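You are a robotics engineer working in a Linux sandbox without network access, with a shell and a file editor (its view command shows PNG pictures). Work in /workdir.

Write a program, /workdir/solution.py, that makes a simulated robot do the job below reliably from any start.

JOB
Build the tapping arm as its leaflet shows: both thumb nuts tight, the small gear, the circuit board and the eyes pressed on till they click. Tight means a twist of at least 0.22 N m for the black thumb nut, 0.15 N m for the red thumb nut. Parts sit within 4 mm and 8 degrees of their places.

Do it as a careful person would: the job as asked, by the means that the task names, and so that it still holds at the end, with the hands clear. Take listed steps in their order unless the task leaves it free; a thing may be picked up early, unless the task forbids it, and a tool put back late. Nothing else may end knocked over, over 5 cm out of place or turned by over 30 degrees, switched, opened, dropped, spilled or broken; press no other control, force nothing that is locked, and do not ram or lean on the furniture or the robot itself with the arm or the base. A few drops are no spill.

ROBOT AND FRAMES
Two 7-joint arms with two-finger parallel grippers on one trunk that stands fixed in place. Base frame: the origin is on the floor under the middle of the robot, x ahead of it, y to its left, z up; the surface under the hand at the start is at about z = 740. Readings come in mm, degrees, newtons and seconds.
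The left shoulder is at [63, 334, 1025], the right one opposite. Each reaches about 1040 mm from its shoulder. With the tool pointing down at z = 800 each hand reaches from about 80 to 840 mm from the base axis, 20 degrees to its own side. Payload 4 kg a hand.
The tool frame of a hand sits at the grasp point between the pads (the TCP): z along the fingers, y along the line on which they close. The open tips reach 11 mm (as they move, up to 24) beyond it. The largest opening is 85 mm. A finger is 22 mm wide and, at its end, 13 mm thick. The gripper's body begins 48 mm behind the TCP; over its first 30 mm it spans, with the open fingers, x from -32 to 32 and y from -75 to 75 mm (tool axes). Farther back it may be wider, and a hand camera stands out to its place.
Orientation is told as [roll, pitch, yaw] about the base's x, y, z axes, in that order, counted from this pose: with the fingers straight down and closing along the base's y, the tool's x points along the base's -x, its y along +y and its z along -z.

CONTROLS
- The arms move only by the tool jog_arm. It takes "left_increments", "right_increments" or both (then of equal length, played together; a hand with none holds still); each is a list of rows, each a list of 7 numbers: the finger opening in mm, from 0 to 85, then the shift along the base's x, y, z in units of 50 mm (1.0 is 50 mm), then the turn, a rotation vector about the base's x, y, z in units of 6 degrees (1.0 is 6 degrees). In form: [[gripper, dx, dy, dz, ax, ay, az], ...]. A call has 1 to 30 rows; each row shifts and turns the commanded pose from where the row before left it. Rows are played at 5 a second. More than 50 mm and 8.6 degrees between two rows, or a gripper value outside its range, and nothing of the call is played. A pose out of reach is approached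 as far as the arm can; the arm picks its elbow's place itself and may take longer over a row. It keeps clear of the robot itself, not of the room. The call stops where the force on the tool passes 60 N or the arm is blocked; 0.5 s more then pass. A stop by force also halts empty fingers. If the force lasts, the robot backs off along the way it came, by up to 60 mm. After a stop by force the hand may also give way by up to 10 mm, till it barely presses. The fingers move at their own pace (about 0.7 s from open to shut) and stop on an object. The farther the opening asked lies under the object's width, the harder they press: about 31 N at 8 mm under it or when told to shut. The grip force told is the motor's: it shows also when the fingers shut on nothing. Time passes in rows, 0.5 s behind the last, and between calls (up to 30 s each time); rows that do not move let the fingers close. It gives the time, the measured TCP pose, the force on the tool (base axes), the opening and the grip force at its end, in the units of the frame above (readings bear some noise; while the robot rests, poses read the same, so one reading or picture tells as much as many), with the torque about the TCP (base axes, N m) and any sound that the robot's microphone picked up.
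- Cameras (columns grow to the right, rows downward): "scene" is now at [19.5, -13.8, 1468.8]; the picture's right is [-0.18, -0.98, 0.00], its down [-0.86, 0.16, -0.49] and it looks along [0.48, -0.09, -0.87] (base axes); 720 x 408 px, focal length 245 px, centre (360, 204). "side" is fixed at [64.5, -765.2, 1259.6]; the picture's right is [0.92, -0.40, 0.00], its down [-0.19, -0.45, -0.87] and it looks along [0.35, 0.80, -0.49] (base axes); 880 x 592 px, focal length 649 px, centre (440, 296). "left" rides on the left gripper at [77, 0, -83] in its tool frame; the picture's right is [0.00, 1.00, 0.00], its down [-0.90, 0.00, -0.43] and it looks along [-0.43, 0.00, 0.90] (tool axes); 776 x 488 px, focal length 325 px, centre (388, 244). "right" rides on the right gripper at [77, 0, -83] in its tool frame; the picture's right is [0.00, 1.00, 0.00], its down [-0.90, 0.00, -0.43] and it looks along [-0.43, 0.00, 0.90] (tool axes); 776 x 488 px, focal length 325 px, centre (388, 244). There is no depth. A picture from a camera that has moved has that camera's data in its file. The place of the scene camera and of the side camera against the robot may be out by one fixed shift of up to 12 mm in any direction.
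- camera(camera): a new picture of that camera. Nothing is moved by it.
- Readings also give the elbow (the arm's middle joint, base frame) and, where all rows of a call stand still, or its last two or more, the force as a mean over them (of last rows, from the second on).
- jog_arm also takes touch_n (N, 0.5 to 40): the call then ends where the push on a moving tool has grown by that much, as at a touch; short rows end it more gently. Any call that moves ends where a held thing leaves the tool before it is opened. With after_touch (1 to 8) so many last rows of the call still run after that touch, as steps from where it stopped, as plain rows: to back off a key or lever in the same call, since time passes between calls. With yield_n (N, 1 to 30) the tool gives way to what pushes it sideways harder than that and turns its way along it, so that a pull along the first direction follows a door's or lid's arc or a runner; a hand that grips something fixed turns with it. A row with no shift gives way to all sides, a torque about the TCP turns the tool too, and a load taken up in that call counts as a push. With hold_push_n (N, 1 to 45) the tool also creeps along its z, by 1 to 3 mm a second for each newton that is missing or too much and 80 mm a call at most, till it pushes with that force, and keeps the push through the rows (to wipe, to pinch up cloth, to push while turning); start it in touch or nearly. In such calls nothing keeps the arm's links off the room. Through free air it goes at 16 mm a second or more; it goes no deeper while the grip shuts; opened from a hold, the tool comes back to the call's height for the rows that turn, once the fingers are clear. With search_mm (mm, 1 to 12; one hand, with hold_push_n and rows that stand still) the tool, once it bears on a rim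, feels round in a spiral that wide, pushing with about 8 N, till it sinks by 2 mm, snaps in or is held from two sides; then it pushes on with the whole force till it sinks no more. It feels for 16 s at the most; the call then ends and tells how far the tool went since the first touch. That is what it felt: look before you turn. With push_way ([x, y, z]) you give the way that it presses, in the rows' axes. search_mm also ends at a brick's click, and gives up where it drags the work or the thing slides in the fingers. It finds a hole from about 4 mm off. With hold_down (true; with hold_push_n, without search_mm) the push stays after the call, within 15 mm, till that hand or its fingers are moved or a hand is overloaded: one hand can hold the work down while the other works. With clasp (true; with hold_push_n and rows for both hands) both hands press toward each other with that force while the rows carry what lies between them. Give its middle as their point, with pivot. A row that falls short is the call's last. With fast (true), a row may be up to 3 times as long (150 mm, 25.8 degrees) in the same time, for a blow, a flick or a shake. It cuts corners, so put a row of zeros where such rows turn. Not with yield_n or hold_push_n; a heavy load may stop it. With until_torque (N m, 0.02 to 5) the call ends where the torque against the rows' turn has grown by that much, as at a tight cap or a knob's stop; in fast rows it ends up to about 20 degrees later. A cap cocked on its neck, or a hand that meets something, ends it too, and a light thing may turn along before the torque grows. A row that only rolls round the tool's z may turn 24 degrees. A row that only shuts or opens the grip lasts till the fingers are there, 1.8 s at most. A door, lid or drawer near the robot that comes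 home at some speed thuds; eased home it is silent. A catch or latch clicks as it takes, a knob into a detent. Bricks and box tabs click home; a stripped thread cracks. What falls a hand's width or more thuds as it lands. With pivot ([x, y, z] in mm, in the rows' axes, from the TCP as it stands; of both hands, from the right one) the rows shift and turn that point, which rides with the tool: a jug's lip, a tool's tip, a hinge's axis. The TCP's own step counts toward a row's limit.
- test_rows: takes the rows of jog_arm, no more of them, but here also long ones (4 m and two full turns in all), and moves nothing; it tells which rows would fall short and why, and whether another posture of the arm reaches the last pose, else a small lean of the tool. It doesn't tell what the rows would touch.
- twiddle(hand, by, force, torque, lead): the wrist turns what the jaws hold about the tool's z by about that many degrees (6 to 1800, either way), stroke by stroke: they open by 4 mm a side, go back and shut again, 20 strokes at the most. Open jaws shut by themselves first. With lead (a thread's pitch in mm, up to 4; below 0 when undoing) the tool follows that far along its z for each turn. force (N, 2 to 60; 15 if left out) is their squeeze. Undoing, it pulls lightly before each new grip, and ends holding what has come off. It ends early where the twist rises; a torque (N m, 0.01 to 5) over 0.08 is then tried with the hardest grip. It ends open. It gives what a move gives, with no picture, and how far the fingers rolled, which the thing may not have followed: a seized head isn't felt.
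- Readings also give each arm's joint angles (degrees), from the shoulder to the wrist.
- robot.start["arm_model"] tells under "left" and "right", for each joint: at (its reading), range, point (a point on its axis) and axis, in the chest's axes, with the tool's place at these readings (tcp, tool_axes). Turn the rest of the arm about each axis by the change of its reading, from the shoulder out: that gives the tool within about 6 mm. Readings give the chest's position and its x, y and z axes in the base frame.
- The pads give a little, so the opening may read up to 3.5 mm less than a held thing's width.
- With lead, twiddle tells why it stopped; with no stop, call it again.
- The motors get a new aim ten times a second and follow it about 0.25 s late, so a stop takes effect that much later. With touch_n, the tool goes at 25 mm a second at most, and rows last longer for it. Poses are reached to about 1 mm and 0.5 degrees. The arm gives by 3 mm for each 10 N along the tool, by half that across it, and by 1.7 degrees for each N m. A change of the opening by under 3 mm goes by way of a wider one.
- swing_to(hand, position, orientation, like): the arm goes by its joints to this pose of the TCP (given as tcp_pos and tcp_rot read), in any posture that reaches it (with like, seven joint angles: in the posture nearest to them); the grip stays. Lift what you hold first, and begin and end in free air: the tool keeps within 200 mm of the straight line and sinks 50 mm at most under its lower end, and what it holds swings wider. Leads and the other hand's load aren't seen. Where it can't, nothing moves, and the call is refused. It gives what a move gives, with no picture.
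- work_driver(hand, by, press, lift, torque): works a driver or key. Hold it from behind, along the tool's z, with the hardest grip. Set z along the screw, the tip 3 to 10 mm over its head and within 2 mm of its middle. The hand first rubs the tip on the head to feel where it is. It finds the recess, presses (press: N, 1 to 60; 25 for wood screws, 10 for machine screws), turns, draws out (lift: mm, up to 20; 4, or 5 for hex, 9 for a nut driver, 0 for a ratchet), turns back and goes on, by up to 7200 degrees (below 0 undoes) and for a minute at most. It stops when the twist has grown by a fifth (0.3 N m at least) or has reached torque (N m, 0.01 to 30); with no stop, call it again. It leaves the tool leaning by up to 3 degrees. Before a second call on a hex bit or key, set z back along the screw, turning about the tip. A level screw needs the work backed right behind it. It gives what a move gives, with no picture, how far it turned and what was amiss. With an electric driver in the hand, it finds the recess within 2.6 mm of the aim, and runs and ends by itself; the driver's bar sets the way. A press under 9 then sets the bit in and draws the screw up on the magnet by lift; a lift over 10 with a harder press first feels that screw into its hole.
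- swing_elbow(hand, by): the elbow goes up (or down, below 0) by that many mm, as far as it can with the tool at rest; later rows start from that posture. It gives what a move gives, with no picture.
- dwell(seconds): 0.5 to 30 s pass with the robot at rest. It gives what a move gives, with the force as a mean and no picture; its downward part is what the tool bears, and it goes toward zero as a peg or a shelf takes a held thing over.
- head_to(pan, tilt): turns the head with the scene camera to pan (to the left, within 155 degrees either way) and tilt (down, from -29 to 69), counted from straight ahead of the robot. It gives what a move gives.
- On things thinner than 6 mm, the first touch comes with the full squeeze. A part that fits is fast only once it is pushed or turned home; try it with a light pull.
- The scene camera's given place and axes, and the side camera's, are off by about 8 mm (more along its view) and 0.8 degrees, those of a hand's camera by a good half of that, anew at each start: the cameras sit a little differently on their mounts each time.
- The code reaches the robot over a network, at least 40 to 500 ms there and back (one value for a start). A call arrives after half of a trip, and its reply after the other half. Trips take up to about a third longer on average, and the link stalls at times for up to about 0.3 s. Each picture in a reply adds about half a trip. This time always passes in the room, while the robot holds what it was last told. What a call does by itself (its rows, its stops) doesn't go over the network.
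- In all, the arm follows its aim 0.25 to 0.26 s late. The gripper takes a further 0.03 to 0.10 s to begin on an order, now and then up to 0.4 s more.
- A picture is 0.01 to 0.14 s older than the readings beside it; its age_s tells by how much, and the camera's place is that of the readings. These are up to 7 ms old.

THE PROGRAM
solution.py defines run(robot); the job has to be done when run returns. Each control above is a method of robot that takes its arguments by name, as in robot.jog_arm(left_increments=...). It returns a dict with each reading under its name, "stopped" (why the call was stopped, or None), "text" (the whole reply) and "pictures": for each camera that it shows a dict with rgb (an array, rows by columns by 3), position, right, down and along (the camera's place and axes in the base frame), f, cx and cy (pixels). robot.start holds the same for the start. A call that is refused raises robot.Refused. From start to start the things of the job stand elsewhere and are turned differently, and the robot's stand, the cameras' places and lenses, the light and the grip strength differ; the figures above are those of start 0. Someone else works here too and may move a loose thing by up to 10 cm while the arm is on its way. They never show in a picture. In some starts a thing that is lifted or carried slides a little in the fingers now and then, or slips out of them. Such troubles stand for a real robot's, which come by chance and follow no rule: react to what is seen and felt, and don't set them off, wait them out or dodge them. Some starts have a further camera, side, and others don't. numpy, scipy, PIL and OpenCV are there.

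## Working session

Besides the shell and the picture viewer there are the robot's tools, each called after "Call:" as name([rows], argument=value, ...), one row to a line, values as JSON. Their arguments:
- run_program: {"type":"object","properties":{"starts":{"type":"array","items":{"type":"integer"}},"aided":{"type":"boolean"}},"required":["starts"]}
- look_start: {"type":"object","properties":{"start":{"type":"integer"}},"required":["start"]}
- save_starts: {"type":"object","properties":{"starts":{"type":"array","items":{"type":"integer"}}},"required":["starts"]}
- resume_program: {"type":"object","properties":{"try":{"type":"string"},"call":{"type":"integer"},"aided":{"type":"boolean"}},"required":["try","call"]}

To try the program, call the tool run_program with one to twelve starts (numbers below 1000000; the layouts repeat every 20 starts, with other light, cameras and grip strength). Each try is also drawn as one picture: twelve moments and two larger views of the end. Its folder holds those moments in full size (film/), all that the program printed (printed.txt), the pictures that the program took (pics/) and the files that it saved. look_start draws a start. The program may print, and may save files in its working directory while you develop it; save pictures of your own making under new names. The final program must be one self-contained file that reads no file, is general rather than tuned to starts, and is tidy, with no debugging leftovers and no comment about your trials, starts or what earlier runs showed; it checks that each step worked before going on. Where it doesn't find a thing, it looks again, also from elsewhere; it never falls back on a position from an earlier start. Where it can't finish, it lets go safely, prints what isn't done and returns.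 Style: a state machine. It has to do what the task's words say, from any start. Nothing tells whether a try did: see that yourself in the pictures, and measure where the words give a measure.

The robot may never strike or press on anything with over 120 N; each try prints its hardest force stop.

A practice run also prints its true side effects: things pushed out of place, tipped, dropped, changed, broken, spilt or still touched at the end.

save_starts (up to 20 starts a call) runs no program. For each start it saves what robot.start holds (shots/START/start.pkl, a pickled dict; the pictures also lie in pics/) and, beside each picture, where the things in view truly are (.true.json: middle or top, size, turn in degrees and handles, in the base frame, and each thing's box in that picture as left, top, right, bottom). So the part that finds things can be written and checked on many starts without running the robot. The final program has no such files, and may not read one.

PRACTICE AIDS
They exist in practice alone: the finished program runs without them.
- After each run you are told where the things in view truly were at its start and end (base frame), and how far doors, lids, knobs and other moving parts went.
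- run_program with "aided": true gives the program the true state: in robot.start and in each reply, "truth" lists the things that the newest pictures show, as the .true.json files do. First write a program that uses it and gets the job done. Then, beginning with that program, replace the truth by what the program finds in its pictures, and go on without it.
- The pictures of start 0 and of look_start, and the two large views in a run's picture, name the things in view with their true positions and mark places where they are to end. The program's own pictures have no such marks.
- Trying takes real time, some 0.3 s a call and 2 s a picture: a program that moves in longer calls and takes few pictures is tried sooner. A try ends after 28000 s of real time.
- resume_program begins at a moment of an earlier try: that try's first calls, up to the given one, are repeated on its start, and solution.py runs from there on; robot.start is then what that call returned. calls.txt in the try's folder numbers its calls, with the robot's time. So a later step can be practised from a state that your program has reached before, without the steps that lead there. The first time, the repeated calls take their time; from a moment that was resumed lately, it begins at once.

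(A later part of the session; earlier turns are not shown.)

View /workdir/runs/026_start126/film.png

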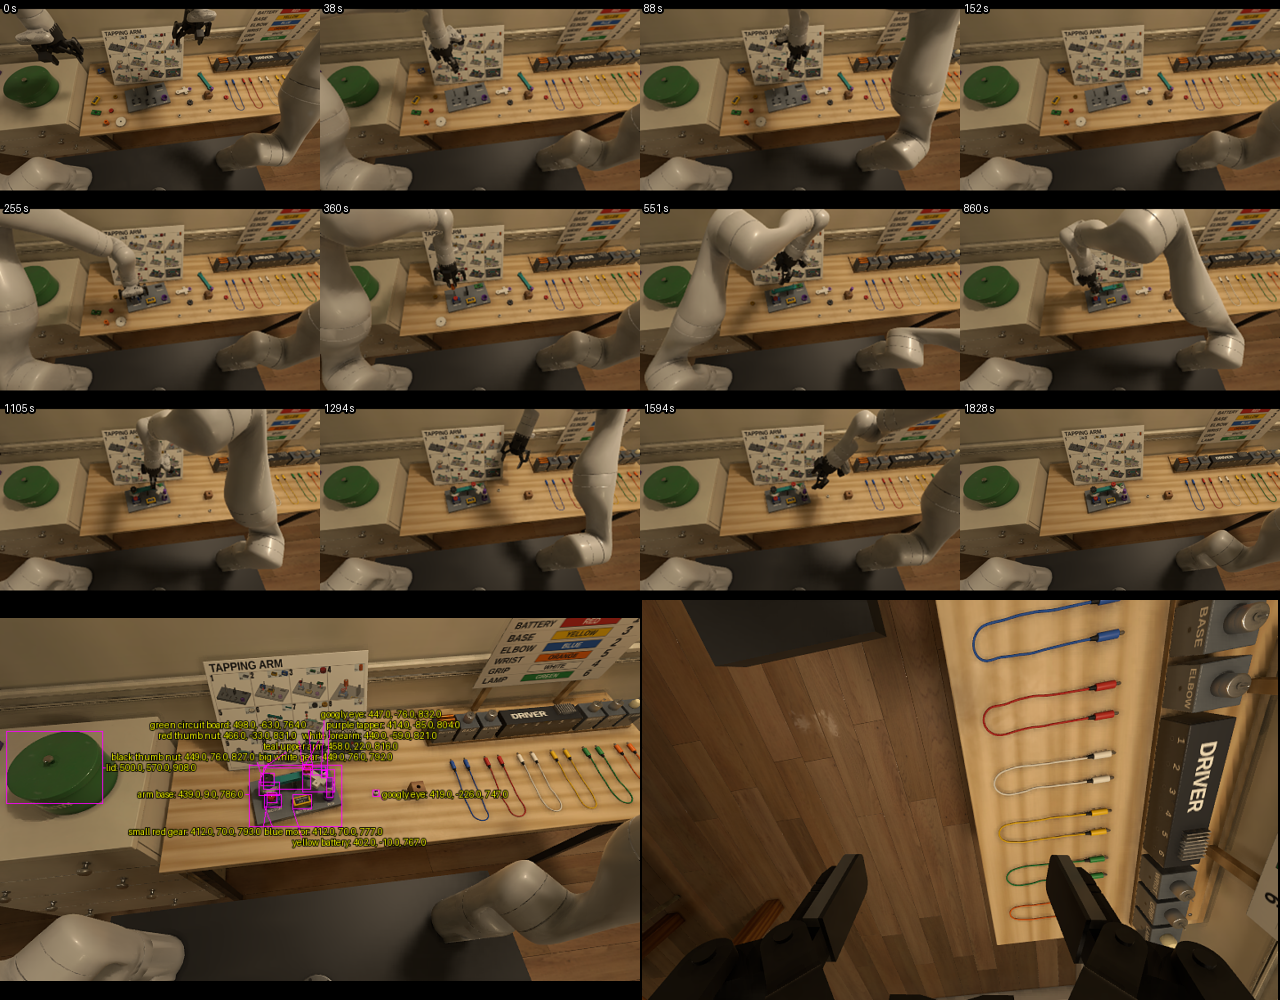

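View /workdir/runs/026_start123/film.png

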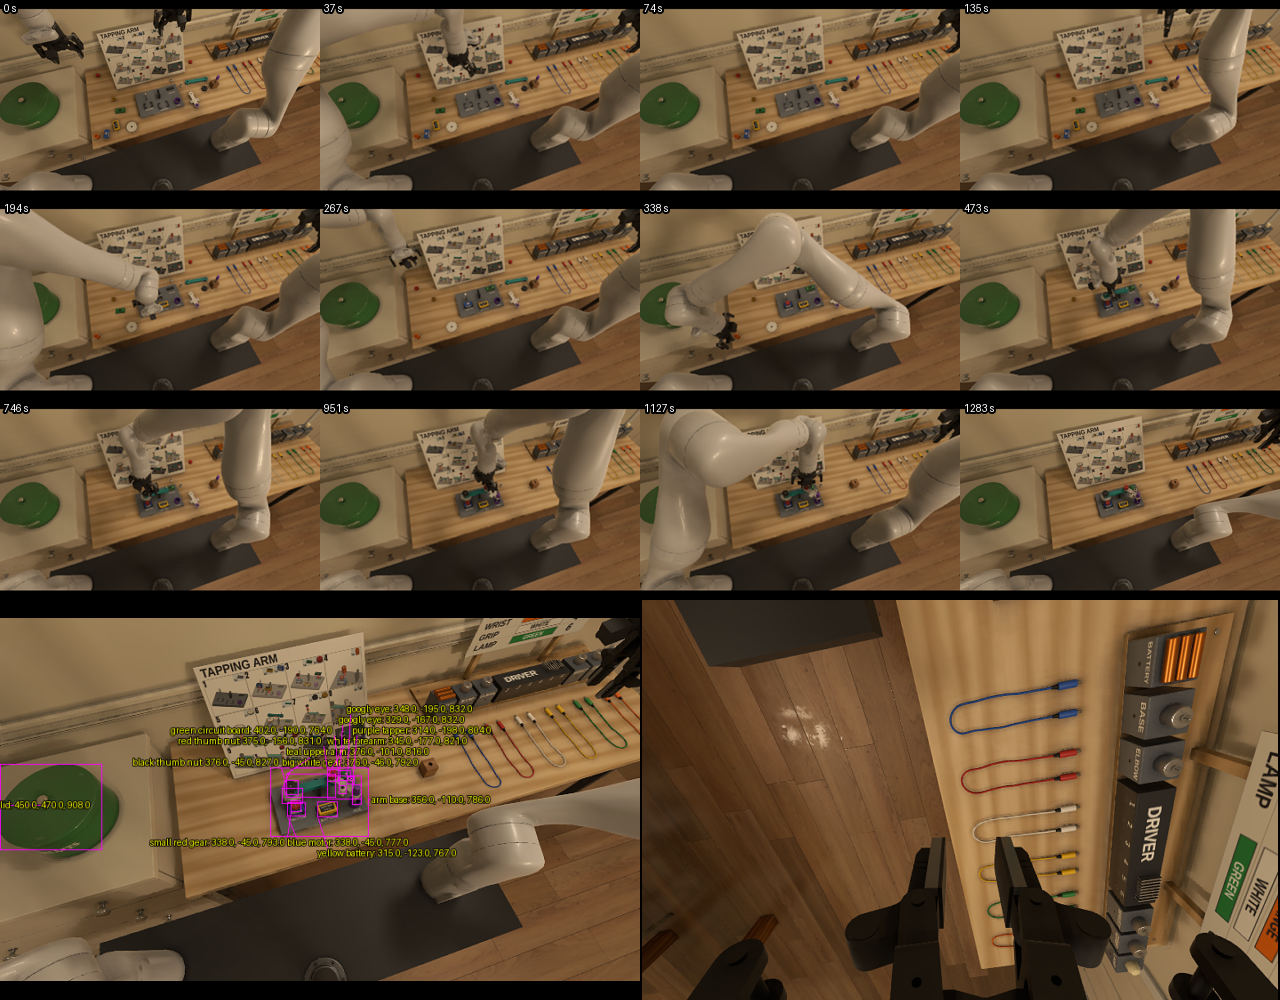

